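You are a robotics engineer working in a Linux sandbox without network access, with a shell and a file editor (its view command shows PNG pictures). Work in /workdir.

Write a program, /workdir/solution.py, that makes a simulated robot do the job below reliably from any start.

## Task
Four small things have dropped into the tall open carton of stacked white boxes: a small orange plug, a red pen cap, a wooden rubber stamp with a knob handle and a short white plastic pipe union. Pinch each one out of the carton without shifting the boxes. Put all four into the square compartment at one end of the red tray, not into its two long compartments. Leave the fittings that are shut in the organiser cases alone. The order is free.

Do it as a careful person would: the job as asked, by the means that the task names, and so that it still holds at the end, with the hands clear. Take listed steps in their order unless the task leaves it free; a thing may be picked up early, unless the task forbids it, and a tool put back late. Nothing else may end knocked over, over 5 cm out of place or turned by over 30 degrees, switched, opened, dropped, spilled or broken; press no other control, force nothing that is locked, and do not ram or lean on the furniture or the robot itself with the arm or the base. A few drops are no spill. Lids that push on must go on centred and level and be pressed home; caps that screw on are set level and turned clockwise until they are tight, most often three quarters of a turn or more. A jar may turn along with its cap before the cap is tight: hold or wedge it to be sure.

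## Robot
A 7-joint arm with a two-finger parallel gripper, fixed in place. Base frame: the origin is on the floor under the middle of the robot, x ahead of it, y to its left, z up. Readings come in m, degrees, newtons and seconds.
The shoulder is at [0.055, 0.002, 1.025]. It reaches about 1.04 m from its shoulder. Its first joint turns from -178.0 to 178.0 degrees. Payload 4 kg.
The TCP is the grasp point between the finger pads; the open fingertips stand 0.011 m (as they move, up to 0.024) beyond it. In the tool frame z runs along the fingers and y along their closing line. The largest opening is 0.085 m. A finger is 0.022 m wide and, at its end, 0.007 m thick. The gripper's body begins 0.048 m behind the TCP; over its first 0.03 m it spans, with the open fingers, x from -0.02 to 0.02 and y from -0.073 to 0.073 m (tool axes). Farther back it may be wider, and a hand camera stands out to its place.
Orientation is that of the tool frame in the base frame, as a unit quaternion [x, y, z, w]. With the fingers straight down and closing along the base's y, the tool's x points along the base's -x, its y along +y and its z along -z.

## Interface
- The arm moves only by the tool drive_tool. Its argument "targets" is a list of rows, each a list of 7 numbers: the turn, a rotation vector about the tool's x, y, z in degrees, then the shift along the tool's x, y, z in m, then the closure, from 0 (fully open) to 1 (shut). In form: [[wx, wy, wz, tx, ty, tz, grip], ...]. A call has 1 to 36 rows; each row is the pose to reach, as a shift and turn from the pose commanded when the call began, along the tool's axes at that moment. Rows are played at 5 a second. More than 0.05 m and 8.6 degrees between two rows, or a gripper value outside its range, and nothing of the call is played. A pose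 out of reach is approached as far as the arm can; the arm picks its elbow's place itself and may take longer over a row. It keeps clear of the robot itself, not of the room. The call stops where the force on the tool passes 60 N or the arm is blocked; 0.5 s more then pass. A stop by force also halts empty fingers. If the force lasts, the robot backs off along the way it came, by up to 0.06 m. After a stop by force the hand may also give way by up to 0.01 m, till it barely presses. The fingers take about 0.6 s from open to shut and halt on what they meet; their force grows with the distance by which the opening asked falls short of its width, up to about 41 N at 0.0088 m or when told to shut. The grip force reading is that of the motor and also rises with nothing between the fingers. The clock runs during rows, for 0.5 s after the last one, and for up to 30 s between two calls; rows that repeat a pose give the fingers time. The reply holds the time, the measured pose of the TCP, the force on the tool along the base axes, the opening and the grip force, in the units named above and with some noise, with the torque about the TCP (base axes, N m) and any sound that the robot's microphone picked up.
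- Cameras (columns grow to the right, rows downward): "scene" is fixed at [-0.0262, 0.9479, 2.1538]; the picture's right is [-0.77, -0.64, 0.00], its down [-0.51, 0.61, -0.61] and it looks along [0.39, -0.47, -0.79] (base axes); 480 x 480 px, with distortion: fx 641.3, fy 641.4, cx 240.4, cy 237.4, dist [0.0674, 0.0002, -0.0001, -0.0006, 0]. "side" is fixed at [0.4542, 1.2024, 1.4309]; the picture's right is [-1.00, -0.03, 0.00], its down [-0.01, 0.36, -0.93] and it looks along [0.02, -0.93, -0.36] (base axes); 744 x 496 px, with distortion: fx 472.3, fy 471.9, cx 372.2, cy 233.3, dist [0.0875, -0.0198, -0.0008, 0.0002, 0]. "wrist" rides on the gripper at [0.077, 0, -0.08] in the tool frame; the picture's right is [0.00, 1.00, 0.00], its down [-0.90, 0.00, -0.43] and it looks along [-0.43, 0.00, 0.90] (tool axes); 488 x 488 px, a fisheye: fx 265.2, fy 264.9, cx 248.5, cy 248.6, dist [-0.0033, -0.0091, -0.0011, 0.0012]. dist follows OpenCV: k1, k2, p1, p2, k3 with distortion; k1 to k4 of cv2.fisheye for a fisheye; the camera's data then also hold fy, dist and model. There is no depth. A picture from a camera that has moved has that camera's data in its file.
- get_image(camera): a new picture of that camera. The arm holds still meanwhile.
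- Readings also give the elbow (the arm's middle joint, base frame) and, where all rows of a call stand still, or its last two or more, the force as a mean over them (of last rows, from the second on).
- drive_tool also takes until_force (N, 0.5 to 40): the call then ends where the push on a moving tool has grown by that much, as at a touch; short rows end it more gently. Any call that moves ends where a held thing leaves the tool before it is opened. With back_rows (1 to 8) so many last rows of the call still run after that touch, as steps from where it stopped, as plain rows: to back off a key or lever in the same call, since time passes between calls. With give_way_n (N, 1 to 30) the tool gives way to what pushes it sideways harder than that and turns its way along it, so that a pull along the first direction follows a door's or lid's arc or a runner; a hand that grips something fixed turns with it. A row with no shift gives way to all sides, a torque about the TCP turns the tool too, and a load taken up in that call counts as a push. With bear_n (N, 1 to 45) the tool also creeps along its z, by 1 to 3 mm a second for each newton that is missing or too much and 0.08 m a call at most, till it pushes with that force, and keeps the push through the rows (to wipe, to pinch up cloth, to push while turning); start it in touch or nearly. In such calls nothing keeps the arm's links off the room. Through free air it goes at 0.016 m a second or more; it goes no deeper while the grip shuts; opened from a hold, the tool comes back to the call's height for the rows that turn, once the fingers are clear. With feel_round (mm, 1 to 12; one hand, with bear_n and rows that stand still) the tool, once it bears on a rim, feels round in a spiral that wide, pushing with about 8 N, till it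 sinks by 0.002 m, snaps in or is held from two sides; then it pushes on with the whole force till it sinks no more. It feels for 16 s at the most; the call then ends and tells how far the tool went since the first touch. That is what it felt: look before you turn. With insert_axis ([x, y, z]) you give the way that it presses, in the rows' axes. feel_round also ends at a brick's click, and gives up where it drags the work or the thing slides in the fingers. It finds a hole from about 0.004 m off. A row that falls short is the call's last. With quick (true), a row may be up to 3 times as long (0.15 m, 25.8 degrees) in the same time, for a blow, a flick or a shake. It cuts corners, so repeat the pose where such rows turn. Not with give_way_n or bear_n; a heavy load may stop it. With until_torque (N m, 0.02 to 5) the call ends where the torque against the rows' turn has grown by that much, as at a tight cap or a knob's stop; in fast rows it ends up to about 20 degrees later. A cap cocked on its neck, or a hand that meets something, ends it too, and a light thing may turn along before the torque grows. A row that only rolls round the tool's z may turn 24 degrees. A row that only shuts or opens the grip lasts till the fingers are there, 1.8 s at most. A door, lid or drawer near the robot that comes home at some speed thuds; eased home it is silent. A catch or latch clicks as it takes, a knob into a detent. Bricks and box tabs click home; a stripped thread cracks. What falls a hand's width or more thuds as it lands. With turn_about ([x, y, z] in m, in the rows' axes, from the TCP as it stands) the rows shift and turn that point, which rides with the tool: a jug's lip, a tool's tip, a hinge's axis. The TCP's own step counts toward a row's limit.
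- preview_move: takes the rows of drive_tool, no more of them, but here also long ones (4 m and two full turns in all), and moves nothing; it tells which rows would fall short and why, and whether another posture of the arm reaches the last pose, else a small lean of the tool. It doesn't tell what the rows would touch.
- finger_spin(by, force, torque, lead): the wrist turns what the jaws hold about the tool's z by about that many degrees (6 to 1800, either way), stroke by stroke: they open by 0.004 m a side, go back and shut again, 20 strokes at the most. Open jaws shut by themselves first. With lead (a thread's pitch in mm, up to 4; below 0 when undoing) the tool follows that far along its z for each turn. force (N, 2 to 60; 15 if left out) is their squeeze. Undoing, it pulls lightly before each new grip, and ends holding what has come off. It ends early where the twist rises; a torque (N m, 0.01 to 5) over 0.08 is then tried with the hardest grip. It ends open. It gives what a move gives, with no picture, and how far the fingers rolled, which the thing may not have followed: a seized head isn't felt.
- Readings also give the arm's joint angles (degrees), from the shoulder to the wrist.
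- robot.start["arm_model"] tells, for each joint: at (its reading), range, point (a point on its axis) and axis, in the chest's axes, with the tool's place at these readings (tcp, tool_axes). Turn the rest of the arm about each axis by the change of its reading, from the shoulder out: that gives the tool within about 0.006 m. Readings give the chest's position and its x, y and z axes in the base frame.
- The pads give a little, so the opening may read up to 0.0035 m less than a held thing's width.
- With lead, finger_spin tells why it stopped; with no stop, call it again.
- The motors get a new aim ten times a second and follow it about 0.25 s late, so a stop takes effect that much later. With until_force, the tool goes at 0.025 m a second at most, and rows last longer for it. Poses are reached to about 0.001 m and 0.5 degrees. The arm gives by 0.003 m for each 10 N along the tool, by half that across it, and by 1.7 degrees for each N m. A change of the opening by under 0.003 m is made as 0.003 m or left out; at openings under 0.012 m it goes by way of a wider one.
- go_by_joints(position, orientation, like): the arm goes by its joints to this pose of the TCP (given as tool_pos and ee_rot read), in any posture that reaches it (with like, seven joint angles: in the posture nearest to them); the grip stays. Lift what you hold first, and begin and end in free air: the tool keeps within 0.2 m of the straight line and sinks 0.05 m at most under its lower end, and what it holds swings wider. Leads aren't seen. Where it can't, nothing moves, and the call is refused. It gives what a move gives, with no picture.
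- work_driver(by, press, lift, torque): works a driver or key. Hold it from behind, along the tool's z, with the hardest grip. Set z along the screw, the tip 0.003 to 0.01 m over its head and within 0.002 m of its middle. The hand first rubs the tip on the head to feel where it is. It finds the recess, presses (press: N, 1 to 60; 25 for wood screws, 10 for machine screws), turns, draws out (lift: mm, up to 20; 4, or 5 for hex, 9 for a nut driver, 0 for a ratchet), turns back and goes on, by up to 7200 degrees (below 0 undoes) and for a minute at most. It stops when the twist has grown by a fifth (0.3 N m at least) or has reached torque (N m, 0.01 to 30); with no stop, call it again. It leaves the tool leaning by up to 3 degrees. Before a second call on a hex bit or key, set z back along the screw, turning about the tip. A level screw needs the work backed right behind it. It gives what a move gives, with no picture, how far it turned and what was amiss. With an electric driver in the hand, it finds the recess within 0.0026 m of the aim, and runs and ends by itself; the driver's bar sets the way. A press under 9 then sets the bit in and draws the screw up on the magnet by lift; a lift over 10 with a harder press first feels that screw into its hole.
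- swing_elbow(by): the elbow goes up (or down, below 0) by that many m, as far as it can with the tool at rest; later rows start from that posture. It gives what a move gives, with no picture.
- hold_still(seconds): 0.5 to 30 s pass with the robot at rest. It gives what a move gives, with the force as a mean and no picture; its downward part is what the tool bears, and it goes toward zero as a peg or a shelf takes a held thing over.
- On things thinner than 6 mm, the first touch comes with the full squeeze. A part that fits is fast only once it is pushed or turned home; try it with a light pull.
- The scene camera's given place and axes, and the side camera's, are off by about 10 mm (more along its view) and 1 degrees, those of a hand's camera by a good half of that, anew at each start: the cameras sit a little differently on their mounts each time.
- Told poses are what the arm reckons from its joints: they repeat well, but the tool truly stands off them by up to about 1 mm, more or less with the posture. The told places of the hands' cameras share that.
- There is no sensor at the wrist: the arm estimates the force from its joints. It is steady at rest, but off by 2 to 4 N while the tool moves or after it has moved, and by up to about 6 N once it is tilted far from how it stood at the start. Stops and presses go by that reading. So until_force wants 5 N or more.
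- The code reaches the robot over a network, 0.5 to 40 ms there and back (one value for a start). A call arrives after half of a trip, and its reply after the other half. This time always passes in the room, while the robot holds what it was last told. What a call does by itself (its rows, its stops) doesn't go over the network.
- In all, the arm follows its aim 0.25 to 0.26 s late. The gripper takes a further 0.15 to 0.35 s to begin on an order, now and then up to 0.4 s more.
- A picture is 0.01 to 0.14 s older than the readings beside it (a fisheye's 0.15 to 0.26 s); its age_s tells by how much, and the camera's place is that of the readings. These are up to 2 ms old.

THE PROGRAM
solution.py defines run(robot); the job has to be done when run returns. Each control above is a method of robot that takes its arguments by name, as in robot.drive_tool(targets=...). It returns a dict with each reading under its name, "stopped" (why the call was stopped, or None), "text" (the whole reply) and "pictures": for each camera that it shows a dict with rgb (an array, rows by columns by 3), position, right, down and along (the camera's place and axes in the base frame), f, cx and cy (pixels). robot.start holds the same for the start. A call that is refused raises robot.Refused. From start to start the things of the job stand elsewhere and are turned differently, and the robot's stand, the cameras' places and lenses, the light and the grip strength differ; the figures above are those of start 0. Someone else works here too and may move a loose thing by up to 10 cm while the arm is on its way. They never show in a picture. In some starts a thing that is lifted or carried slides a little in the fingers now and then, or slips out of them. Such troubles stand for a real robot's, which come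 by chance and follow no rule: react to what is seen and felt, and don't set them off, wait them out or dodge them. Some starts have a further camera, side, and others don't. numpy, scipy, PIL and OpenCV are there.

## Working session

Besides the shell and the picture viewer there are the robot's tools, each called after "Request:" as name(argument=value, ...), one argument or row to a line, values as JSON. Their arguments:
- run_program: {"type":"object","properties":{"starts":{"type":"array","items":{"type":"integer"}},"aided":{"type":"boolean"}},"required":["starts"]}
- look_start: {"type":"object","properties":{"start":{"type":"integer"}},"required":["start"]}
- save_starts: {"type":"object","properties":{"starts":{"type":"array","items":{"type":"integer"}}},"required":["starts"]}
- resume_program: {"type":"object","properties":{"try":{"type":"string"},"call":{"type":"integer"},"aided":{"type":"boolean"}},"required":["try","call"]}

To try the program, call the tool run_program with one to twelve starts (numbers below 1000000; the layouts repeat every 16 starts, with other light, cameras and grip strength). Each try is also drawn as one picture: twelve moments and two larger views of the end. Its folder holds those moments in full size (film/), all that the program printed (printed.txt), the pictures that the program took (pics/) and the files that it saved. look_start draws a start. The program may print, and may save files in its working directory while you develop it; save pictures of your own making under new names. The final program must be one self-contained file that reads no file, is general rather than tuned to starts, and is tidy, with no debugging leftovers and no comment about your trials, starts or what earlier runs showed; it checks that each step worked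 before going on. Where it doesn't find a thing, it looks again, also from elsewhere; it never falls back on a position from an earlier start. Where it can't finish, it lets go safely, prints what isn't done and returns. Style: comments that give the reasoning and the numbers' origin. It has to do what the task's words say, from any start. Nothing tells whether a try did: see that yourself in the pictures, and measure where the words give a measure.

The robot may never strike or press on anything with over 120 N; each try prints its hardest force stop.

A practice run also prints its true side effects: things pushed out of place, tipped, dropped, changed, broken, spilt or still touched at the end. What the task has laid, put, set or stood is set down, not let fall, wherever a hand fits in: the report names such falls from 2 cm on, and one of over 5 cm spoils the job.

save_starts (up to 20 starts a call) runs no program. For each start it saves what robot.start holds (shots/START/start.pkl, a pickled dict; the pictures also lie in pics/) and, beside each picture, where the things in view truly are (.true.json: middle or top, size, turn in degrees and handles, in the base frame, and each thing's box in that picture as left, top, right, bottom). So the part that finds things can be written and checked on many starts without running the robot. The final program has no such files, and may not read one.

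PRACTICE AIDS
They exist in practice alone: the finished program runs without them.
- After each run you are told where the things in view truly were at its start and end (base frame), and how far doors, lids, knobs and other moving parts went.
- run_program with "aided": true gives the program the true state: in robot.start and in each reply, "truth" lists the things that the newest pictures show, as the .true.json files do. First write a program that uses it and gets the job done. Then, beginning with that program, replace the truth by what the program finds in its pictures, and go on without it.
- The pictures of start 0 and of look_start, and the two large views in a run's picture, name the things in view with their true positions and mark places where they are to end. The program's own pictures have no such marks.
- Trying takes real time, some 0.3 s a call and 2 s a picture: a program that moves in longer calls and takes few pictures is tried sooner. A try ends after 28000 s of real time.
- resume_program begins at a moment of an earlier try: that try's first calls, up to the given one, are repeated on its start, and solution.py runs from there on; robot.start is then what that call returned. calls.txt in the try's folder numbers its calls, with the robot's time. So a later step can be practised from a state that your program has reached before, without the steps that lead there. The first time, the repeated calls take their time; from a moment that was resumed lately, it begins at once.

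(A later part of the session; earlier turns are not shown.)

```bash
cd /workdir && cat src/7_job.py
```

```text
# ------------------------------------------------------------------------------------------------------ the job

# The first views, taken before anything is known: bearing off the tray's, radius, height over the shoulder, lean, roll.
# They stay close to the robot and a hand's width over anything that the arm could reach into from above.
SWEEP = ((0, 0.36, 0.355, 42, 0), (20, 0.35, 0.38, 52, 0), (40, 0.35, 0.355, 44, 30), (12, 0.42, 0.36, 42, 45),
         (-12, 0.42, 0.36, 42, -45), (-40, 0.35, 0.355, 44, -30), (-20, 0.35, 0.38, 52, 0))
SQUEEZE = 0.009         # asking for this much less than a thing's width gives the full grip
ROUNDS = 6              # tries for each thing


class Slipped(Trouble):
    """The thing has left the fingers."""


class Job:
    def __init__(self, robot):
        self.robot, self.arm, self.world = robot, Arm(robot), World()
        self.planner = Planner(self.arm, self.world)
        self.mount = level_frame([0, 0, 0])
        self.load = None        # what the fingers hold
        self.origin = None      # the tool's pose where it took that
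        self.last_seen = {}     # Kind: where to begin looking for it once it is missing

    # ---------------------------------------------------------------------------------------------- moving

    @property
    def body(self):
        hand = hand_points(round(self.arm.opening, 3))
        return hand if self.load is None else np.vstack([hand, self.load.body])

    def obstacles(self, but=None):
        """The world's obstacles, and the thing in the fingers, which hides part of a picture too."""
        held = [solid.within(self.arm.tool @ self.load.held) for solid in self.load.kind.solids] if self.load else []
        return self.world.obstacles(but) + held

    def check_load(self):
        """Empty fingers shut on to the opening asked, 9 mm under the thing's width."""
        if self.load and self.arm.opening < self.load.kind.pinch_width - 0.6 * SQUEEZE:
            load, self.load = self.load, None
            self.last_seen[load.kind] = load.kind.middle(self.arm.tool @ load.held)
            raise Slipped(f"the {load.kind.name} slipped")

    def travel(self, poses, **how):
        """Follow poses; False if something stopped the arm."""
        if poses is None:
            raise Trouble("out of the arm's reach")
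        return self.arrived(self.arm.travel(poses, **how))

    def arrived(self, whole_way):
        if self.load and not whole_way and "left the tool" in self.arm.state["stopped"]:
            self.arm.rest(1.0)
        self.check_load()
        return whole_way

    def rise(self, by):
        self.travel(self.planner.way_out(self.arm.tool, by))

    def go(self, goal):
        """Go to a pose in free air by a clear route."""
        solids = self.world.obstacles() + self.world.floors()
        for _ in range(4):
            if clearance(solids, stacked([self.arm.tool]), self.body, 0.01)[0] > 0.004:
                break
            self.rise(0.03)
        legs = self.planner.route(self.arm.tool, goal, self.body, solids)
        for leg in legs:
            if not self.travel(leg, settle=3 * (leg is legs[-1])):
                raise Trouble(f"the arm was stopped: {self.arm.state['stopped']}")
        self.arm.raise_elbow()
        self.check_load()

    # --------------------------------------------------------------------------------------------- looking

    def look(self):
        picture = self.robot.get_image(camera="wrist")["pictures"]["wrist"]
        return View(picture, self.arm.tool, self.arm.opening, self.mount)

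    def tour(self, target, count, height, spread):
        """Pictures of a target from several sides; from higher up if there is no room at that height."""
        views, body = [], self.body if self.load else hand_points(FULL_OPENING)
        for higher in (0, 0.07, 0.14):
            for tool in self.planner.vantages(target, count - len(views), height + higher, spread, body):
                if self.planner.leg(self.arm.tool, tool) is not None:
                    self.go(tool)
                    self.open_hand()
                    views.append(self.look())
            if len(views) >= count:
                break
        return views

    def recalibrate(self, views):
        self.mount, points = calibrate(views)
        for view in views:
            view.remount(self.mount)
        return points

    def tray_bearing(self):
        """From the scene camera, for a bench about as high as the shoulder. It only has to be good to 15 degrees."""
        picture = self.robot.get_image(camera="scene")["pictures"]["scene"]
        (column, row), area = largest_red_patch(picture["rgb"])
        ray = np.array([column - picture["cx"], row - picture["cy"], picture["f"]]) @ [
            picture["right"], picture["down"], picture["along"]]
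        if area < 500 or ray[2] >= 0:
            return 0.0
        return self.arm.azimuth(picture["position"] + ray * (self.arm.shoulder[2] - 0.1 - picture["position"][2]) / ray[2])

    def find_bench(self):
        """Find the tray and the carton roughly, turning further to each side if they aren't in the first views."""
        arm, world, level = self.arm, self.world, self.arm.shoulder[2]
        # Straight up first, then in toward the robot and leaning, as the arm can't hold the hand high and upright.
        arm.glide(Frame(np.array([*arm.tool.p[:2], max(arm.tool.p[2], level + 0.215)]), arm.tool.R), settle=0)
        arm.glide(arm.polar(arm.azimuth(arm.tool.p), 0.34, level + 0.325, 35 * DEG,
                            np.sign(arm.state["joint angles"][6]) * 90 * DEG), settle=0)
        ahead, views = self.tray_bearing(), []
        for aside in (0, 50, -50):
            poses = [arm.polar(ahead + (aside + off) * DEG, radius, level + z, lean * DEG, roll * DEG)
                     for off, radius, z, lean, roll in SWEEP]
            if not views:
                arm.go_by_joints(poses[0])
            for pose in poses:
                if not self.travel(self.planner.leg(arm.tool, pose)):
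                    raise Trouble(f"the arm was stopped: {arm.state['stopped']}")
                arm.raise_elbow()
                views.append(self.look())
            self.recalibrate(views)
            world.tray, tray_fit = find_tray(views, level + np.arange(-0.25, 0.1, 0.005))
            if tray_fit > 0.25:
                world.carton, carton_fit = find_carton(views, world.tray)
                if carton_fit > 0.18:
                    return views
        raise Trouble("the tray and the carton weren't both found")

    def survey(self):
        world, sweep = self.world, self.find_bench()
        # Till they are measured, the flaps count as well out and the boxes as 9 cm higher than the rim.
        world.flaps, world.fill = [45 * DEG] * 4, world.carton.p[2]
        world.boxes = [block([*np.negative(CARTON_HALF), 0], [*CARTON_HALF, 0.09]).within(world.carton)]
        height = world.carton.p[2] + 0.16
        carton_views = self.tour(world.carton.p, 12, height, 0.28)
        tray_views = self.tour(world.square, 5, height - 0.05, 0.22)
        views = sweep + carton_views + tray_views
        points = self.recalibrate(views)
        world.tray = find_tray(sweep + tray_views, world.tray.p[2] + np.arange(-0.04, 0.04, 0.004))[0]
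        world.carton = refine(CARTON_OUTLINE, find_carton(views, world.tray)[0], carton_views, [], UPRIGHT, (1.4, 1))
        world.flaps = find_flaps(views, world.carton)
        edges = carton_edges(carton_views + sweep, world.carton)
        world.fill, world.boxes = world.carton.p[2] + find_fill(edges), []
        # The things' own edges mustn't count as boxes, so they are found first; the rest may stand on the boxes.
        self.find(KINDS, carton_views, world.carton.p, 0.26)
        world.boxes = find_boxes(edges, carton_views + sweep, world)
        self.find([kind for kind in KINDS if kind not in world.things], carton_views, world.carton.p, 0.26)
        world.clutter = find_clutter(points, world, self.arm.shoulder)

    def find(self, kinds, views, middle, reach):
        for kind in kinds if views else ():
            frame, fit = find_thing(kind, self.world.spots(middle, reach), views, self.obstacles(but=kind))
            if fit > SURE:
                self.world.things[kind] = frame

    def review(self, views, middle, target=None):
        """Check the things near a middle that the views should show; the target is measured anew in any case."""
        world = self.world
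        for kind, before in list(world.things.items()):
            solids, place = self.obstacles(but=kind), kind.middle(before)
            if not views or np.linalg.norm((place - middle)[:2]) > 0.2 or not well_in_view(kind, before, views, solids):
                continue
            frame, fit = settle(kind, before, views, solids)
            if fit < SURE:
                # Either it shows badly, or it has been moved, which is by 10 cm at most.
                other, other_fit = find_thing(kind, world.spots(place, 0.12), views, solids)
                if other_fit > max(SURE, fit + 0.12):
                    frame = other
                elif fit < 0.2 or kind is target:
                    self.lose(kind)
                    continue
            # One view is good to 3 mm, which is no better than what is known of a thing that hasn't moved.
            if kind is target or len(views) > 2 or kind.shift(before, frame) > 0.005:
                world.things[kind] = frame

    def lose(self, kind):
        self.last_seen[kind] = kind.middle(self.world.things.pop(kind))

    def hunt(self, kind):
        """Look for a missing thing: where it was last, then in the tray, in the carton and on the bench round them."""
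        world, rim = self.world, self.world.carton.p[2]
        places = [(world.tray.out([[x, 0, 0]])[0], 0.2) for x in (0.1, -0.1)]
        places += [(world.carton.out([[0, y, 0]])[0], 0.2) for y in (-0.1, 0.1)]
        places += [(world.tray.out([[x, y, 0]])[0], 0.25) for x in (0.15, -0.15) for y in (0.2, -0.2)]
        if kind in self.last_seen:
            start = self.last_seen[kind]
            floor = rim if (np.abs(world.carton.into(start)[:2]) < CARTON_HALF).all() else world.tray.p[2]
            places.sort(key=lambda place: np.linalg.norm((place[0] - start)[:2]) + (place[1] > 0.2))
            places.insert(0, (np.append(start[:2], floor), 0.2))
        for middle, reach in places:
            views = self.tour(middle, 4, middle[2] + (0.14 if middle[2] == rim else 0.18), 0.16)
            self.review(views, middle)
            self.find([other for other in KINDS if other not in world.things
                       and not (self.load and self.load.kind is other)], views, middle, reach)
            if kind in world.things:
                return
        raise Trouble(f"the {kind.name} wasn't found")

    def review_tray(self, view):
        """The tray is loose too. What stands in it moves with it."""
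        world, solids = self.world, self.obstacles()
        solids = [solid for solid in solids if solid.frame.p[2] + solid.half[2] > world.tray.p[2] + 0.002]
        tray, fit = best_fit(TRAY_OUTLINE, [world.tray], [view], solids, ON_FLOOR)
        if fit < 0.25:
            views = [view] + self.tour(world.tray.p, 3, world.tray.p[2] + 0.25, 0.16)
            tray, fit = find_tray(views, world.tray.p[2:])
            if fit < 0.25:
                raise Trouble("the tray isn't to be seen")
        corners = np.c_[grid(*zip(SQUARE_LOW, SQUARE_HIGH)), np.zeros(4)]
        if np.linalg.norm(tray.out(corners) - world.tray.out(corners), axis=1).max() > 0.005:
            for kind, frame in world.things.items():
                if (np.abs(world.tray.into(kind.middle(frame))[:2]) < TRAY_HALF).all():
                    world.things[kind] = tray @ world.tray.inverse @ frame
            world.tray = tray

    # ------------------------------------------------------------------------------------------- handling

    def close_in(self, kind, later):
        """Bring the open fingers round a thing, looking over it and again down there, for it may be moved meanwhile."""
        arm, planner, things = self.arm, self.planner, self.world.things

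        def stays(place, within):
            self.review([self.look()], place.p, kind)
            return kind in things and kind.shift(place, things[kind]) < within

        for _ in range(4):
            if kind not in things:
                raise Trouble(f"the {kind.name} has gone from its place")
            grasp, reserved = planner.pick(kind, later)
            planned, hover = things[kind], planner.hover_height(kind, grasp.tool)
            if arm.opening > grasp.opening:
                arm.set_fingers(grasp.opening)
            self.go(planner.way_out(grasp.tool, hover)[-1])
            if abs(arm.opening - grasp.opening) > 0.002:
                arm.set_fingers(grasp.opening)
            if not stays(planned, 0.004):
                continue
            goal, seen = Frame(grasp.tool.p + kind.middle(things[kind]) - kind.middle(planned), grasp.tool.R), things[kind]
            if not self.travel(planner.leg(arm.tool, goal, 0.008), until_force=8):
                self.rise(hover)
                self.lose(kind)
                raise Trouble(f"the hand touched something on its way down to the {kind.name}")
            if stays(seen, 0.005):
                return replace(grasp, tool=arm.tool), reserved
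            self.rise(hover)
        raise Trouble(f"the {kind.name} doesn't stay put")

    def pinch(self, kind, grasp):
        arm, planner = self.arm, self.planner
        load, hover = planner.load_of(kind, grasp), planner.hover_height(kind, grasp.tool)
        self.lose(kind)
        arm.set_fingers(kind.pinch_width - SQUEEZE)
        if not kind.pinch_width - 0.5 * SQUEEZE < arm.opening < grasp.width + 0.005:
            arm.set_fingers(grasp.opening)
            self.rise(hover)
            raise Trouble(f"the fingers didn't shut on the {kind.name}")
        self.load, self.origin = load, grasp.tool
        if not self.travel(planner.lift(arm.tool, self.body, kind, hover), settle=0):
            raise Trouble(f"the {kind.name} caught on something")

    def lower(self, place):
        """Lower the load till it touches, at last by 1 mm a row; False if something stops it well short of that."""
        arm = self.arm
        if not self.travel(self.planner.leg(arm.tool, Frame(place.p + 0.012 * UP, place.R), 0.008), until_force=10, settle=0):
            return arm.tool.p[2] < place.p[2] + 0.015
        self.arrived(arm.glide(Frame(place.p - 0.01 * UP, place.R), step=0.001, until_force=5, settle=0))
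        return True

    def release(self):
        load, self.load = self.load, None
        self.world.things[load.kind] = resting(load.kind, self.arm.tool @ load.held)
        self.arm.set_fingers(load.release)
        self.rise(TRAY_HEIGHT + 0.05)

    def deliver(self, reserved):
        """Carry the load over the compartment, see that all is still as it was, and set it down."""
        planner, kind = self.planner, self.load.kind
        place = planner.set_down(self.load, reserved).tool
        for _ in range(3):
            self.go(planner.way_out(place, TRAY_HEIGHT + 0.05)[-1])
            view, placed = self.look(), [other for other in KINDS if self.world.in_square(other)]
            self.review_tray(view)
            self.review([view], self.world.square)
            for other in placed:
                if other not in self.world.things:
                    self.hunt(other)
            place = planner.set_down(self.load, reserved).tool
            self.go(planner.way_out(place, TRAY_HEIGHT + 0.02)[-1])
            if self.lower(place):
                self.release()
                self.review([self.look()], self.world.square)
                return
            self.rise(TRAY_HEIGHT)
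        raise Trouble(f"the {kind.name} doesn't go down into the compartment")

    def put_back(self):
        """The place that a load came from is known to bear it and to have room for the hand."""
        self.go(self.planner.way_out(self.origin, 0.12)[-1])
        self.lower(self.origin)
        self.release()

    def transfer(self, kind, later):
        if kind not in self.world.things:
            self.hunt(kind)
        if not self.world.in_square(kind):
            grasp, reserved = self.close_in(kind, [other for other in later if other in self.world.things])
            self.pinch(kind, grasp)
            self.deliver(reserved)

    def recover(self):
        """After a trouble: empty hand, clear of everything."""
        try:
            if self.load:
                self.put_back()
        except Slipped:
            pass
        self.arm.rest(1.5)
        if self.arm.tool.p[2] < self.world.tray.p[2] + 0.03:
            self.rise(self.world.tray.p[2] + 0.05 - self.arm.tool.p[2])

    def open_hand(self):
        """Open fingers hide least of a picture."""
        near = clearance(self.world.obstacles(), stacked([self.arm.tool]), hand_points(FULL_OPENING), 0.02)[0] < 0.01
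        if self.load is None and self.arm.opening < FULL_OPENING - 0.005 and not near:
            self.arm.set_fingers(FULL_OPENING)

    def undone(self):
        return [kind for kind in KINDS if not self.world.in_square(kind)]

    def work(self):
        """Each thing gets its turns, the least tried first. The job is done only when a last look says so."""
        self.survey()
        tries, checked = dict.fromkeys(KINDS, 0), False
        while True:
            waiting = [kind for kind in self.undone() if tries[kind] < ROUNDS]
            if not waiting and checked:
                return
            checked = not waiting
            try:
                if waiting:
                    # A missing thing comes first, as it may lie in the way of the others.
                    kind = min(waiting, key=lambda kind: (kind in self.world.things or tries[kind] > 2, tries[kind] // 3))
                    tries[kind] += 1
                    self.transfer(kind, [other for other in waiting if other is not kind])
                else:
                    self.review(self.tour(self.world.square, 3, self.world.tray.p[2] + 0.16, 0.1), self.world.square)
            except Trouble as trouble:
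                print(f"{trouble}; looking again")
                self.recover()


def run(robot):
    job = Job(robot)
    try:
        job.work()
    except (Trouble, robot.Refused) as trouble:
        print(f"Giving up: {trouble}")
    left = job.undone()
    print("Not in the square compartment: " + ", ".join(kind.name for kind in left) if left
          else "All four things are in the square compartment.")
```

```bash
cd /workdir && cat src/5_see.py
```

```text
# --------------------------------------------------------------------------------------------------- pictures

BINS = 12       # of an edge's direction in a picture, 15 degrees each

# Ranges of hue and saturation, wide enough for the cameras' colour casts and for the tray's red glow.
RED, CARDBOARD = (-10, 16, 0.5, 1), (14, 48, 0.25, 1)
COLOURS = {PLUG: (5, 32, 0.55, 1), CAP: (-12, 12, 0.5, 1), STAMP: (14, 46, 0.3, 0.85), UNION: (-180, 180, 0, 0.55)}


def to_hsv(rgb):
    """Hue in degrees (red is 0), saturation and brightness."""
    hsv = cv2.cvtColor(cv2.GaussianBlur(rgb.astype(np.float32), (0, 0), 1.0), cv2.COLOR_RGB2HSV)
    hsv[..., 0] = (hsv[..., 0] + 180) % 360 - 180
    return hsv


def coloured(hsv, colour):
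    return ((hsv[..., 0] >= colour[0]) & (hsv[..., 0] <= colour[1])
            & (hsv[..., 1] >= colour[2]) & (hsv[..., 1] <= colour[3]))


class View:
    """One picture of the hand's camera, a fisheye."""

    def __init__(self, picture, tool, opening, mount):
        self.picture, self.rgb, self.tool, self.opening = picture, picture["rgb"], tool, opening
        axes = np.column_stack([picture["right"], picture["down"], picture["along"]])
        self.told = Frame(np.array(picture["position"], float), Rotation.from_matrix(axes).as_matrix())
        self.focal, self.centre = np.array([picture["f"], picture["fy"]]), np.array([picture["cx"], picture["cy"]])
        self.lens = np.array(picture["dist"][:4], float)
        self.hsv = to_hsv(self.rgb)
        self.remount(mount)

    def remount(self, mount):
        """Correct the camera's told frame, and mark the pixels that show neither the hand nor the lens's dark rim."""
        self.frame = self.told @ mount
        self.free = np.zeros(self.rgb.shape[:2], np.uint8)
        cv2.circle(self.free, self.centre.round().astype(int), int(self.focal[0]), 1, -1)
        for part in hand_parts(self.opening):
            cv2.fillConvexPoly(self.free, cv2.convexHull(self.project(self.tool.out(part)).round().astype(np.int32)), 0)
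        self.free = cv2.erode(self.free, np.ones((7, 7)), borderValue=0)

    def project(self, points):
        x, y, z = np.moveaxis(self.frame.into(points), -1, 0).astype(np.float32)
        k, off_axis = self.lens.astype(np.float32), np.sqrt(x * x + y * y) + np.float32(1e-9)
        angle = np.minimum(np.arctan2(off_axis, z), 1.5)
        square = angle * angle
        scale = angle * (1 + square * (k[0] + square * (k[1] + square * (k[2] + square * k[3])))) / off_axis
        return np.stack([x * scale, y * scale], -1) * self.focal.astype(np.float32) + self.centre.astype(np.float32)

    def own_rays(self, pixels):
        """Directions in the camera's axes."""
        bent = (np.asarray(pixels, float) - self.centre) / self.focal
        angles = np.linspace(0, 1.5, 600)
        angle = np.interp(np.linalg.norm(bent, axis=-1), angles * np.polyval([*self.lens[::-1], 1], angles ** 2), angles)
        return np.concatenate([unit(bent) * np.sin(angle)[..., None], np.cos(angle)[..., None]], -1)

    def rays(self, pixels):
        return self.own_rays(pixels) @ self.frame.R.T

    def cells(self, pixels):
        """Row and column of each pixel; those outside the picture get its border, which is never free."""
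        return tuple(np.clip(pixels[..., 1 - i] + 0.5, 0, self.free.shape[i] - 1).astype(np.int32) for i in (0, 1))

    def sees(self, points, solids):
        return (self.free[self.cells(self.project(points))] > 0) & ~hidden(solids, self.frame.p, points)

    def shows(self, points, colour):
        return coloured(self.hsv[self.cells(self.project(points))], colour)

    @cached_property
    def features(self):
        """SIFT features well away from the hand, whose place in the picture isn't known before the calibration."""
        points, descriptors = cv2.SIFT_create(1200, contrastThreshold=0.015).detectAndCompute(
            cv2.cvtColor(self.rgb, cv2.COLOR_RGB2GRAY), cv2.erode(self.free, np.ones((41, 41))))
        # OpenCV's SIFT doubles the picture first, which shifts its points by a quarter pixel.
        return self.own_rays(np.array([point.pt for point in points]).reshape(-1, 2) - 0.25), descriptors

    @cached_property
    def edges(self):
        """Thin edges to a fraction of a pixel: their places, normals and strengths (0 to 1)."""
        # Grain grows with the root of the light, so this scale treats shade and sun alike.
        image = cv2.GaussianBlur(self.rgb.astype(np.float32), (0, 0), 0.9)
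        light = np.sqrt(cv2.GaussianBlur(image, (0, 0), 8) + 40)
        gx, gy = cv2.Sobel(image, -1, 1, 0) / light, cv2.Sobel(image, -1, 0, 1) / light
        xx, yy, xy = (gx * gx).sum(2), (gy * gy).sum(2), 2 * (gx * gy).sum(2)
        normal, size = bearing(np.arctan2(xy, xx - yy) / 2), np.sqrt(xx + yy + np.hypot(xx - yy, xy))
        size /= np.percentile(size[self.free > 0], 25)
        steps = (normal * np.minimum(size * 30, 30000)[..., None]).astype(np.int16)
        on_edge = cv2.Canny(steps[..., 0], steps[..., 1], 45, 90, L2gradient=True) > 0
        places, normal, peak = np.argwhere(on_edge)[:, ::-1], normal[on_edge], size[on_edge]
        before, after = (ndimage.map_coordinates(size, (places + s * normal).T[::-1], order=1) for s in (-1, 1))
        shift = np.clip((before - after) / (2 * (before + after - 2 * peak) - 1e-9), -0.6, 0.6)
        return (places + normal * shift[:, None]).astype(np.float32), normal, np.minimum(peak / 5, 1)

    @cached_property
    def edge_tables(self):
        """For each bin of direction and each pixel: the nearest edge within 20 degrees, and how dense such edges are."""
        places, normals, strengths = self.edges
        nearest, density = [], []
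        for wanted in bearing(np.arange(BINS) * np.pi / BINS):
            alike = np.flatnonzero(np.abs(normals @ wanted) > np.cos(20 * DEG))
            index, weight = np.zeros(self.free.shape, np.int32), np.zeros(self.free.shape, np.float32)
            index[self.cells(places[alike])], weight[self.cells(places[alike])] = alike, strengths[alike]
            labels = cv2.distanceTransformWithLabels((weight == 0).astype(np.uint8), cv2.DIST_L2, 5,
                                                     labelType=cv2.DIST_LABEL_PIXEL)[1]
            nearest.append(np.append(0, index[weight > 0])[labels].astype(np.uint16))
            density.append(cv2.GaussianBlur(weight, (0, 0), 8)[::4, ::4].copy())
        return np.array(nearest), np.array(density)

    def across(self, points, tangents):
        """The normals, in the picture, of edges that run along these tangents."""
        along = unit(self.project(points + 0.001 * tangents) - self.project(points))
        return np.stack([along[..., 1], -along[..., 0]], -1)

    def match(self, pixels, normals, scale):
        """For each expected edge: the offset of the nearest like one, its fit (0 to 1), and the fit by chance."""
        (places, _, strengths), (nearest, density) = self.edges, self.edge_tables
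        bins = np.round(np.arctan2(normals[..., 1], normals[..., 0]) * BINS / np.pi).astype(np.int32) % BINS
        rows, columns = self.cells(pixels)
        index, free = nearest[bins, rows, columns], self.free[rows, columns]
        dx, dy = places[index, 0] - pixels[..., 0], places[index, 1] - pixels[..., 1]
        offset, aside = dx * normals[..., 0] + dy * normals[..., 1], dx * normals[..., 1] - dy * normals[..., 0]
        fit = strengths[index] * np.exp(-(offset / scale) ** 2 / 2 - (aside / (scale + 1)) ** 2 / 2)
        chance = 1 - np.exp(-np.float32(2.5 * scale) * density[bins, rows // 4, columns // 4])
        return offset, fit * free, chance * free


def calibrate(views):
    """The camera's true frame in its told one, and the points in the room that the views agree on.

    The arm's poses are good to a millimetre, so the mount is the one correction that makes the rays through
    matching features meet. Turning the hand between the views tells its shift from that of the room.
    """
    matcher, pairs = cv2.BFMatcher(), []
    for (i, first), (j, second) in itertools.combinations(enumerate(views), 2):
        if min(len(first.features[0]), len(second.features[0])) > 2:
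            pairs += [(i, best.queryIdx, j, best.trainIdx)
                      for best, next_best in matcher.knnMatch(first.features[1], second.features[1], k=2)
                      if best.distance < 0.7 * next_best.distance]
    if len(pairs) < 60:
        raise Trouble("too few features to calibrate the camera")
    i, a, j, b = np.array(pairs).T
    offsets = np.cumsum([0] + [len(view.features[0]) for view in views])
    a, b, rays = a + offsets[i], b + offsets[j], np.vstack([view.features[0] for view in views])
    told, owner = stacked([view.told for view in views]), np.repeat(np.arange(len(views)), np.diff(offsets))

    def lines(x):
        cameras = told @ Frame(x[3:], turn(x[:3]))
        return cameras.p[owner], np.einsum("nij,nj->ni", cameras.R[owner], rays)

    def misses(x):
        eyes, directions = lines(x)
        first, second = (np.cross(eyes[b] - eyes[a], directions[k]) for k in (a, b))
        angles = (first * directions[b]).sum(1) / np.sqrt((first ** 2 + second ** 2).sum(1) + 1e-12)
        return angles * views[0].focal[0]

    def costs(x, pixels):
        # Misses of more than some pixels count ever less. The last six terms keep the mount near its told place
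        # (1 degree, 10 mm), the more firmly the fewer views there are to fix it.
        miss = misses(x)
        return np.append(np.sign(miss) * pixels * np.sqrt(np.log1p((miss / pixels) ** 2)),
                         40 / len(views) ** 2 * x / np.repeat([DEG, 0.01], 3))

    x = np.zeros(6)
    for pixels in (2, 0.3):
        x = least_squares(costs, x, args=(pixels,), x_scale=0.01).x

    # A point counts if one feature meets its matches in two other views there, at a usable angle.
    eyes, directions = lines(x)
    base, cosine = eyes[b] - eyes[a], (directions[a] * directions[b]).sum(1)
    depth = (base * (directions[a] - cosine[:, None] * directions[b])).sum(1) / (1 - cosine ** 2 + 1e-12)
    good = (np.abs(misses(x)) < 0.7) & (cosine < np.cos(8 * DEG)) & (depth > 0.1) & (depth < 1)
    points = (eyes[a] + depth[:, None] * directions[a])[good]
    repeated = cKDTree(points).query(points, k=3)[0][:, 2] < 0.004
    return Frame(x[3:], turn(x[:3])), points[repeated]


# ------------------------------------------------------------------------------------------ fitting the models

@dataclass(frozen=True, eq=False)
class Outline:
    """Short pieces of a model's possible edges, each with the normals of the two faces that meet there."""
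    points: np.ndarray
    tangents: np.ndarray
    faces: np.ndarray
    solids: list            # which hide parts of it

    def __add__(self, other):
        return Outline(np.vstack([self.points, other.points]), np.vstack([self.tangents, other.tangents]),
                       np.vstack([self.faces, other.faces]), self.solids + other.solids)

    def seen_from(self, eye, frame):
        """Points and tangents of the pieces that show: the silhouette, and sharp creases turned to the eye."""
        sight = unit(frame.into(eye) - self.points)
        facing = np.einsum("nkj,nj->nk", self.faces, sight) > 0
        sharp = (self.faces[:, 0] * self.faces[:, 1]).sum(1) < 0.6
        shown = np.flatnonzero(np.where(sharp, facing.any(1), facing[:, 0] != facing[:, 1])
                               & (np.abs((self.tangents * sight).sum(1)) < 0.95))
        shown = shown[~hidden(self.solids, frame.into(eye), self.points[shown])]
        return frame.out(self.points[shown]), self.tangents[shown] @ frame.R.T


def straight_edge(start, end, faces, step):
    start, end = np.array(start, float), np.array(end, float)
    count = max(1, round(np.linalg.norm(end - start) / step))
    return Outline(start + (np.arange(count)[:, None] + 0.5) / count * (end - start),
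                   np.tile(unit(end - start), (count, 1)), np.tile(np.array(faces, float), (count, 1, 1)), [])


def joined(outlines):
    return sum(outlines[1:], outlines[0])


def box_outline(solid, step):
    edges = []
    for axis, first, second in itertools.product(range(3), (-1, 1), (-1, 1)):
        along, faces = solid.frame.R[:, axis] * solid.half[axis], np.roll(solid.frame.R.T, -axis, 0)[1:] * [[first], [second]]
        middle = solid.frame.p + np.roll(solid.half, -axis)[1:] @ faces
        edges.append(straight_edge(middle - along, middle + along, faces, step))
    return replace(joined(edges), solids=[solid.shrunk(0.0005)])


@lru_cache(maxsize=None)
def thing_outline(kind):
    """Lines along its sides every 7.5 degrees, a ring at each bend of its profile, and its base; pieces of 3 mm."""
    profile = np.array(((0, kind.profile[0][1]),) + kind.profile + ((kind.bore, kind.height),)
                       + ((kind.bore, kind.height - 0.01),) * int(kind.bore > 0))
    if kind is UNION:
        profile = np.vstack([[[kind.bore, 0.01], [kind.bore, 0]], profile[1:]])
    normals = unit(np.diff(profile, axis=0))[:, ::-1] * [1, -1]
    parts = []

    def around(pair, angle):
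        return np.append(pair[0] * bearing(angle), pair[1])

    for (low, high), normal in zip(zip(profile, profile[1:]), normals):
        if high[1] > low[1]:
            parts += [straight_edge(around(low, a), around(high, a), [around(normal, a + s * 3.75 * DEG) for s in (-1, 1)],
                                    0.003) for a in np.arange(48) * 7.5 * DEG]
    for (radius, z), below, above in zip(profile[1:], normals, normals[1:]):
        if below[0] * above[1] > below[1] * above[0] and not (kind.base and z == kind.base[2]):
            angles = np.linspace(0, 2 * np.pi, round(2 * np.pi * radius / 0.003), endpoint=False)
            parts.append(Outline(np.array([around((radius, z), a) for a in angles]),
                                 np.array([around((1, 0), a + np.pi / 2) for a in angles]),
                                 np.array([[around(below, a), around(above, a)] for a in angles]), []))
    if kind.base:
        parts.append(box_outline(kind.solids[-1], 0.003))
    cores = [block([-min(r0, r1)] * 2 + [z0], [min(r0, r1)] * 2 + [z1], round=True).shrunk(0.0005)
             for (r0, z0), (r1, z1) in zip(kind.profile, kind.profile[1:]) if z1 > z0]
    outline = joined(parts)
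    return replace(outline, solids=outline.solids + cores)


def showing(outline, frame, view, solids):
    points, tangents = outline.seen_from(view.frame.p, frame)
    seen = view.sees(points, solids)
    return points[seen], tangents[seen]


def agreement(outline, frame, views, solids, scale=1.0):
    """The share of an outline's showing pieces that lie on edges beyond chance, and how many show."""
    total, count = 0.0, 0
    for view in views:
        points, tangents = showing(outline, frame, view, solids)
        _, fit, chance = view.match(view.project(points), view.across(points, tangents), scale)
        total, count = total + (fit - chance).sum(), count + len(points)
    return total / (count + 10), count


# What a fit may change: turns about x, y, z, then shifts along them.
ON_FLOOR, UPRIGHT, FREE = [2, 3, 4], [2, 3, 4, 5], [0, 1, 2, 3, 4, 5]


def refine(outline, frame, views, solids, freedom, scales=(3, 2, 1.4, 1)):
    """Move a model till its edges lie on those of the pictures (least squares, heeding ever nearer edges only)."""
    for scale in scales:
        pieces = [[frame.inverse.out(points), tangents @ frame.R]
                  for points, tangents in (showing(outline, frame, view, solids) for view in views)]
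        for _ in range(3):
            pivot = frame.out([outline.points.mean(0)])[0]
            # A little damping (a pixel's worth for 2 degrees or 1 mm) holds what the edges leave open.
            normal, pull = np.diag(np.repeat([1 / (2 * DEG), 1 / 0.001], 3) ** 2), np.zeros(6)
            for view, (points, tangents) in zip(views, pieces):
                points, tangents = frame.out(points), tangents @ frame.R.T
                pixels, normals = view.project(points), view.across(points, tangents)
                offset, fit, _ = view.match(pixels, normals, scale)
                sideways = unit(np.cross(points - view.frame.p, tangents))
                gain = ((view.project(points + 0.001 * sideways) - pixels) * normals).sum(1) / 0.001
                rows = gain[:, None] * np.c_[np.cross(points - pivot, sideways), sideways]
                normal, pull = normal + (rows.T * fit) @ rows, pull + (rows.T * fit) @ offset
            step = np.zeros(6)
            step[freedom] = np.linalg.solve(normal[np.ix_(freedom, freedom)], pull[freedom])
            frame = Frame(pivot + step[3:] + turn(step[:3]) @ (frame.p - pivot), turn(step[:3]) @ frame.R)
    return frame
```

```bash
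cd /workdir && cat src/6_find.py
```

```text
# -------------------------------------------------------------------------------------------- finding the models

def largest_red_patch(rgb):
    """Its middle pixel and its area."""
    hsv = to_hsv(rgb)
    _, _, stats, middles = cv2.connectedComponentsWithStats((coloured(hsv, RED) & (hsv[..., 2] > 25)).astype(np.uint8))
    areas = np.append(0, stats[1:, cv2.CC_STAT_AREA])
    return middles[areas.argmax()], areas.max()


class LevelEdges:
    """Votes of several views for level edges in the room. Only at an edge's true height do they fall together.

    A vote is a complex number with twice the edge's bearing as its angle, so that chance crossings cancel.
    """

    def __init__(self, views, blur, colour=None):
        self.views, self.fields, self.sightings = views, [], []
        for view in views:
            places, normals, strengths = view.edges
            keep = view.free
            if colour:
                keep = keep * cv2.dilate(coloured(view.hsv, colour).astype(np.uint8), np.ones((5, 5)))
            kept = keep[view.cells(places)] > 0
            places, normals, strengths, rays = places[kept], normals[kept], strengths[kept], view.rays(places[kept])
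            plane = np.cross(rays, view.rays(places + normals[:, ::-1] * [1, -1]))
            bearings = np.arctan2(plane[:, 0], -plane[:, 1])
            # The field has twice the picture's size, and is scaled so that a clean edge peaks at 1.
            field = np.zeros((*np.multiply(keep.shape, 2), 2), np.float32)
            np.add.at(field, tuple((2 * places + 1).astype(int).T[::-1]), strengths[:, None] * bearing(2 * bearings))
            field = cv2.GaussianBlur(field, (0, 0), 2 * blur) * np.float32(10 * blur)
            field /= np.maximum(np.linalg.norm(field, axis=2, keepdims=True), 1)
            self.fields.append(np.dstack([field, cv2.resize(view.free.astype(np.float32), None, fx=2, fy=2)]))
            self.sightings.append((rays, bearings))

    def points(self, frame, half, heights, step):
        """Give each edge pixel over a rectangle the one height at which the views agree best on a piece through it.

        Returns rows of x, y, z and bearing in the level frame, the mean vote, and the view's number.
        """
        rows = []
        for number, (view, (rays, bearings)) in enumerate(zip(self.views, self.sightings)):
            rays = rays @ frame.R
            slopes = rays[:, :2] / np.minimum(rays[:, 2:], -0.05)
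            eye = frame.into(view.frame.p)
            rows.append(np.c_[eye[:2] - eye[2] * slopes, slopes, bearings - heading_of(frame), np.full(len(rays), number)])
        rows = np.vstack(rows).astype(np.float32)
        rows = rows[np.any([(np.abs(rows[:, :2] + z * rows[:, 2:4]) < half).all(1) for z in heights[::8]], 0)]
        along, turned = bearing(rows[:, 4]), np.exp(-2j * rows[:, 4])
        shape, best, best_z = tuple(int(2 * h / step) for h in half[::-1]), np.zeros(len(rows)), np.zeros(len(rows))
        for z in heights:
            votes = np.pad(self.at(frame @ level_frame([-half[0], -half[1], z]), shape, step), 1)
            cells = (rows[:, :2] + np.float32(z) * rows[:, 2:4] + np.float32(half)) / np.float32(step) + 1.5
            piece = np.clip(cells + np.float32([-6, -3, 0, 3, 6])[:, None, None] * along, 0, shape[::-1]).astype(np.int32)
            vote = (votes[piece[..., 1], piece[..., 0]].mean(0) * turned).real
            best_z[vote > best], best = z, np.maximum(best, vote)
        return np.c_[rows[:, :2] + best_z[:, None] * rows[:, 2:4], best_z, rows[:, 4], best, rows[:, 5]]

    def at(self, origin, shape, step):
        """The mean vote on a grid (rows along y, columns along x) that begins at a level frame's origin."""
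        # Every fourth point is projected; in between, the projection is as good as straight.
        rows, columns = (np.arange(0, n + 3, 4) * step for n in shape)
        coarse = origin.out(grid(rows, columns, [0])[:, [1, 0, 2]]).reshape(len(rows), len(columns), 3)
        total = 0
        for view, field in zip(self.views, self.fields):
            pixels = cv2.warpAffine(2 * view.project(coarse) + 0.5, np.eye(2, 3) * 4, shape[::-1])
            total = total + cv2.remap(field, pixels, None, cv2.INTER_LINEAR)
        # One view more than there are keeps a place that few views show from looking sure.
        votes = (total[..., 0] + 1j * total[..., 1]) / (np.maximum(total[..., 2], min(3, len(self.views))) + 1)
        return votes * np.complex64(complex(*origin.R[0, :2]) ** 2)


def find_rectangles(edges, half, middles, reach):
    """Level rectangles of a known size within reach of any of the middles, best first, on a grid of 4 mm by 2 degrees."""
    step, yaws = 0.004, np.arange(0, np.pi, 2 * DEG)
    size = fft.next_fast_len(int(2 * (reach + np.hypot(*half)) / step))
    rim, stencils, found = rim_outline(half, step / 2), np.zeros((len(yaws), size, size), np.complex64), []
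    for stencil, axes in zip(stencils, yawed(yaws)):
        (x, y, _), tangents = np.round(rim.points @ axes.T / step).astype(int).T, rim.tangents @ axes.T
        np.add.at(stencil, (y, x), (tangents[:, 0] + 1j * tangents[:, 1]) ** 2 / len(x))
    stencils = fft.fft2(stencils).conj()
    for middle in middles:
        corner = level_frame(middle - np.array([size, size, 0]) * step / 2)
        scores = fft.ifft2(stencils * fft.fft2(edges.at(corner, (size, size), step))).real
        best = scores.max(0)
        for row, column in np.argwhere((best == ndimage.maximum_filter(best, 7)) & (best > 0.7 * best.max())):
            found.append((best[row, column], corner @ level_frame([column * step, row * step, 0],
                                                                  yaws[scores[:, row, column].argmax()])))
    return [frame for score, frame in sorted(found, key=lambda item: -item[0])]


def level_edge(start, end, step):
    """An edge that shows from anywhere above it."""
    return straight_edge(start, end, [UP, -UP], step)


def rim_outline(half, step):
    corners = np.array([[1, 1, 0], [-1, 1, 0], [-1, -1, 0], [1, -1, 0]]) * [*half, 0]
    return joined([level_edge(a, b, step) for a, b in zip(corners, np.roll(corners, 1, 0))])


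# Each divider's top shows as two edges, 6 mm apart.
DIVIDER_OUTLINE = joined(
    [level_edge([DIVIDER_X + s, -TRAY_HALF[1], DIVIDER_TOP], [DIVIDER_X + s, DIVIDER_END, DIVIDER_TOP], 0.004)
     for s in (-0.0035, 0.0027)]
    + [level_edge([-TRAY_HALF[0], y, DIVIDER_TOP], [DIVIDER_X, y, DIVIDER_TOP], 0.008) for y in (-0.0045, 0.002)])
TRAY_RIM, CARTON_RIM = (0.183, 0.073), (0.1355, 0.215)
TRAY_OUTLINE, CARTON_OUTLINE = rim_outline(TRAY_RIM, 0.004) + DIVIDER_OUTLINE, rim_outline(CARTON_RIM, 0.004)


def best_fit(outline, frames, views, solids, freedom):
    """Refine each of the frames; returns the one that then agrees best, and how well."""
    frames = [refine(outline, frame, views, solids, freedom) for frame in frames]
    return max(((frame, agreement(outline, frame, views, solids)[0]) for frame in frames),
               key=lambda item: item[1], default=(None, 0))


def find_tray(views, heights, solids=()):
    """The rim is sought along the line of sight to the largest red patch; the dividers tell its ends apart."""
    view, (pixel, _) = max(((view, largest_red_patch(view.rgb)) for view in views), key=lambda item: item[1][1])
    ray = view.rays(pixel)
    middles = view.frame.p + ((heights - view.frame.p[2]) / min(ray[2], -0.3))[:, None] * np.append(ray[:2], min(ray[2], -0.3))
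    rims = find_rectangles(LevelEdges(views, 1.6, RED), TRAY_RIM, middles, 0.15)[:3]
    return best_fit(TRAY_OUTLINE, [rim @ level_frame([0, 0, 0], yaw) for rim in rims for yaw in (0, np.pi)],
                    views, solids, UPRIGHT if len(heights) > 1 else ON_FLOOR)


def find_carton(views, tray):
    """It stands on the same bench as the tray, which gives the height of its rim."""
    middle = tray.p + (CARTON_HEIGHT - TRAY_HEIGHT) * UP
    rims = find_rectangles(LevelEdges(views, 1.8, CARDBOARD), CARTON_RIM, [middle], 0.7)[:6]
    return best_fit(CARTON_OUTLINE, rims, views, [], ON_FLOOR)


def linked(features):
    """Lists of the rows that hang together by steps shorter than 1."""
    pairs = cKDTree(features).query_pairs(1, output_type="ndarray")
    links = coo_matrix((np.ones(len(pairs)), pairs.T), shape=(len(features),) * 2)
    count, labels = connected_components(links, directed=False)
    return np.split(np.argsort(labels), np.cumsum(np.bincount(labels, minlength=count))[:-1])


def sure_points(rows, step):
    """The edge points with a fair vote and with like ones close round them."""
    rows = rows[rows[:, 4] > 0.3]
    features = np.c_[rows[:, :3] / (2 * step), bearing(2 * rows[:, 3]) / 0.4]
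    return rows[cKDTree(features).query_ball_point(features, 1, return_length=True) >= 7]


def block_under(rows, floor, inset=0.0):
    """The block that reaches from a floor up to some edge points, squared to their bearings."""
    frame = level_frame([0, 0, 0], np.angle(np.exp(4j * rows[:, 3]).sum()) / 4)
    low, high = np.percentile(frame.into(rows[:, :3]), [1, 99], axis=0)
    return block([*low[:2], floor], [*high[:2], np.median(rows[:, 2])]).within(frame).shrunk(inset)


def blocks_under(rows, everything, eyes, floor, step):
    """Blocks under the straight runs of edge points; runs that meet squarely at one height are one box's top."""
    runs = []
    for group in linked(np.c_[rows[:, :2] / (4 * step), rows[:, 2] / (2 * step), bearing(2 * rows[:, 3]) / 0.4]):
        run = rows[group]
        if len(run) < 20 or (np.bincount(run[:, 5].astype(int)) >= 4).sum() < 3:
            continue
        spread, axes = np.linalg.eigh(np.cov(run[:, :2].T))
        run[:, 3] = np.arctan2(axes[1, 1], axes[0, 1])
        if np.ptp(run[:, :2] @ axes[:, 1]) < 14 * step or spread[0] > (1.5 * step) ** 2:
            continue
        # Now and then unrelated edges fall together in mid-air; other edges are then seen right through the block.
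        curtain, through = block_under(run, floor, 3 * step), 0
        for number, eye in enumerate(eyes):
            points = everything[everything[:, 5] == number, :3]
            through += curtain.hides(eye, points - 8 * step * unit(points - eye)).sum()
        if through < 0.5 * len(run):
            runs.append(run)
    rows = np.vstack([run[::3] for run in runs] + [np.zeros((0, 6))])
    return [block_under(rows[group], floor)
            for group in linked(np.c_[rows[:, :2] / (15 * step), rows[:, 2] / (3 * step), bearing(4 * rows[:, 3]) / 0.25])
            if len(group)]


def carton_edges(views, carton):
    """Level edges from 9 cm under the rim to 10 cm over it, in the carton's frame."""
    return sure_points(LevelEdges(views, 0.7).points(carton, np.add(CARTON_HALF, 0.004), np.arange(-0.09, 0.1, 0.0015),
                                                     0.001), 0.001)


def find_fill(rows):
    """The packed boxes' seams, and the line where they meet the walls, make the lowest level that is rich in edges."""
    levels = np.arange(-0.09, 0, 0.0005)
    counts = (np.abs(rows[:, 2] - levels[:, None]) < 0.002).sum(1)
    first = levels[np.argmax(counts > 0.5 * counts.max())]
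    return rows[np.abs(rows[:, 2] - first - 0.001) < 0.004, 2].mean()


def find_boxes(rows, views, world):
    carton, things = world.carton, world.thing_solids()
    floor = world.fill - carton.p[2]
    tops = ((rows[:, 2] > floor + 0.012) & (distance_to(things, carton.out(rows[:, :3]), 0.01) > 0.005)
            & ((np.abs(rows[:, :2]) < np.subtract(CARTON_HALF, 0.012)).all(1)))
    blocks = blocks_under(rows[tops], rows, [carton.into(view.frame.p) for view in views], floor, 0.001)
    return [solid.within(carton) for solid in blocks]


def find_flaps(views, carton):
    """Each flap is taken to stand out as far as the pictures allow: till its end would cover what isn't cardboard."""
    body, angles, found = block([*np.negative(CARTON_HALF), -CARTON_HEIGHT], [*CARTON_HALF, 0]), np.arange(0, 91, 2) * DEG, []
    for hinge, half in map(flap_hinge, range(4)):
        flaps = carton @ hinge @ Frame(np.zeros(3), turn(np.outer(angles, [0, -1, 0])))
        ends = flaps.out(grid([0], np.linspace(-0.8, 0.8, 9) * half, [-0.9 * FLAP_LENGTH, -0.95 * FLAP_LENGTH])).reshape(-1, 3)
        seen = np.array([view.sees(ends, [body.shrunk(0.003).within(carton)]) for view in views])
        other = seen & ~np.array([view.shows(ends, CARDBOARD) for view in views])
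        share = other.sum(0).reshape(len(angles), -1).sum(1) / (seen.sum(0).reshape(len(angles), -1).sum(1) + 10)
        found.append(angles[np.argmax(np.append(np.minimum(share[1:], share[:-1]) > 0.06, True))])
    return found


def propose(kind, rest, spots, views, solids):
    """Score a resting pose on each of the spots of a floor, in all its turns; returns the best few."""
    outline, middles = thing_outline(kind), spots + rest.out([[0, 0, kind.height / 2]])
    seen = np.array([view.sees(middles, solids) for view in views])
    alike = seen & [view.shows(middles, COLOURS[kind]) for view in views]
    likely = np.flatnonzero(alike.any(0) & (alike.sum(0) >= 0.6 * seen.sum(0)))
    standing = abs(rest.R[2, 2]) > 0.98
    span = (180 if kind.base else 1) if standing else (180 if kind is UNION else 360)
    turns = Frame(np.zeros(3), yawed(np.arange(0, span, 12) * DEG)) @ rest
    scores = np.zeros((len(spots), len(turns.R)))
    # Within a tile of 4 cm the same pieces of the outline show. The five views that show most of it are enough.
    tiles = np.unique(spots[likely] // 0.04, axis=0, return_inverse=True)[1]
    for tile in np.unique(tiles):
        members = likely[tiles == tile]
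        centre, chosen = spots[members].mean(0), np.argsort(-seen[:, members].sum(1), kind="stable")[:5]
        for number in chosen[seen[np.ix_(chosen, members)].any(1)]:
            view = views[number]
            scale = max(1.2, 0.002 * view.focal[0] / np.linalg.norm(view.frame.p - centre))
            for index in range(len(turns.R)):
                points, tangents = outline.seen_from(view.frame.p - centre, turns[index])
                points, tangents = points[::len(points) // 40 + 1], tangents[::len(points) // 40 + 1]
                _, fit, chance = view.match(view.project(spots[members, None] + points),
                                            view.across(centre + points, tangents), scale)
                scores[members, index] += (fit - chance).mean(1) * seen[number, members]
        scores[members] /= seen[np.ix_(chosen, members)].sum(0)[:, None] + 1
    best, found = scores.max(1), []
    while len(found) < 4 and best.max(initial=0) > 0.03:
        spot = best.argmax()
        found.append((best[spot], level_frame(spots[spot]) @ turns[scores[spot].argmax()]))
        best[np.linalg.norm(spots - spots[spot], axis=1) < 0.01] = 0
    return found


SURE = 0.3      # a model in its true place agrees by 0.35 to 0.65, one in a wrong place by 0.25 at most


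def judge(kind, frame, views, solids):
    """How well a thing's edges and colour fit at a place."""
    fit = agreement(thing_outline(kind), frame, views, solids)[0]
    body = frame.out((kind.points[::5] - [0, 0, kind.height / 2]) * 0.6 + [0, 0, kind.height / 2])
    alike = np.concatenate([view.shows(body[view.sees(body, solids)], COLOURS[kind]) for view in views])
    return fit * min(1, (alike.sum() + 1) / (0.6 * len(alike) + 1))


def well_in_view(kind, frame, views, solids):
    """Whether half of a thing's outline would show in one of the views."""
    outline = thing_outline(kind)
    return any(len(showing(outline, frame, view, solids)[0]) > 0.5 * len(outline.seen_from(view.frame.p, frame)[0])
               for view in views)


def settle(kind, frame, views, solids):
    """Refine a thing's place. One view can't tell its height; with several, it may also turn out to lean."""
    outline, freedom = thing_outline(kind), ON_FLOOR if len(views) < 3 else UPRIGHT

    def better(old, start, freedom, scales, by):
        new = refine(outline, start, views, solids, freedom, scales)
        return max(old, (new, judge(kind, new, views, solids)), key=lambda item: item[1] + by * (item is old))

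    best = better((frame, -1), frame, freedom, (5, 3, 2, 1.4, 1), 0)
    if 0.18 < best[1] < 0.45:
        # A thin wall has two edges, and the fit may have taken the one for the other.
        for aside in 0.0025 * bearing(np.arange(4) * np.pi / 2):
            best = better(best, Frame(best[0].p + [*aside, 0], best[0].R), freedom, (1.4, 1), 0.01)
    if 0.12 < best[1] < 0.4 and len(views) >= 3:
        best = better(best, best[0], FREE, (5, 4, 3, 2, 1.4, 1), 0.06)
    return best


def find_thing(kind, spots, views, solids):
    """A thing's best place on one of the spots, and its fit. It is sought lying only if it doesn't clearly stand."""
    best = None, 0
    for rest in kind.rests:
        for _, frame in propose(kind, rest, spots, views, solids):
            if best[1] < 0.45:
                best = max(best, settle(kind, frame, views, solids), key=lambda item: item[1])
        if best[1] > 0.42:
            break
    return best


def find_clutter(points, world, shoulder):
    """A post under each measured point near the tray and the carton that is higher than the tray and not of them."""
    gap = distance_to(world.floors()[1:] + world.fixtures(), points, 0.2)
    points = points[(points[:, 2] > world.tray.p[2]) & (gap > 0.03) & (gap < 0.18)
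                    & (np.abs(world.tray.into(points)[:, :2]) > np.add(TRAY_HALF, 0.02)).any(1)
                    & (np.abs(world.carton.into(points)[:, :2]) > np.add(CARTON_HALF, 0.02)).any(1)
                    & (np.linalg.norm(points[:, :2] - shoulder[:2], axis=1) > 0.2)]
    points = points[np.argsort(-points[:, 2])]
    return [block([x - 0.015, y - 0.015, world.bench], [x + 0.015, y + 0.015, z], round=True)
            for x, y, z in points[np.unique(points[:, :2] // 0.03, axis=0, return_index=True)[1]]]
```

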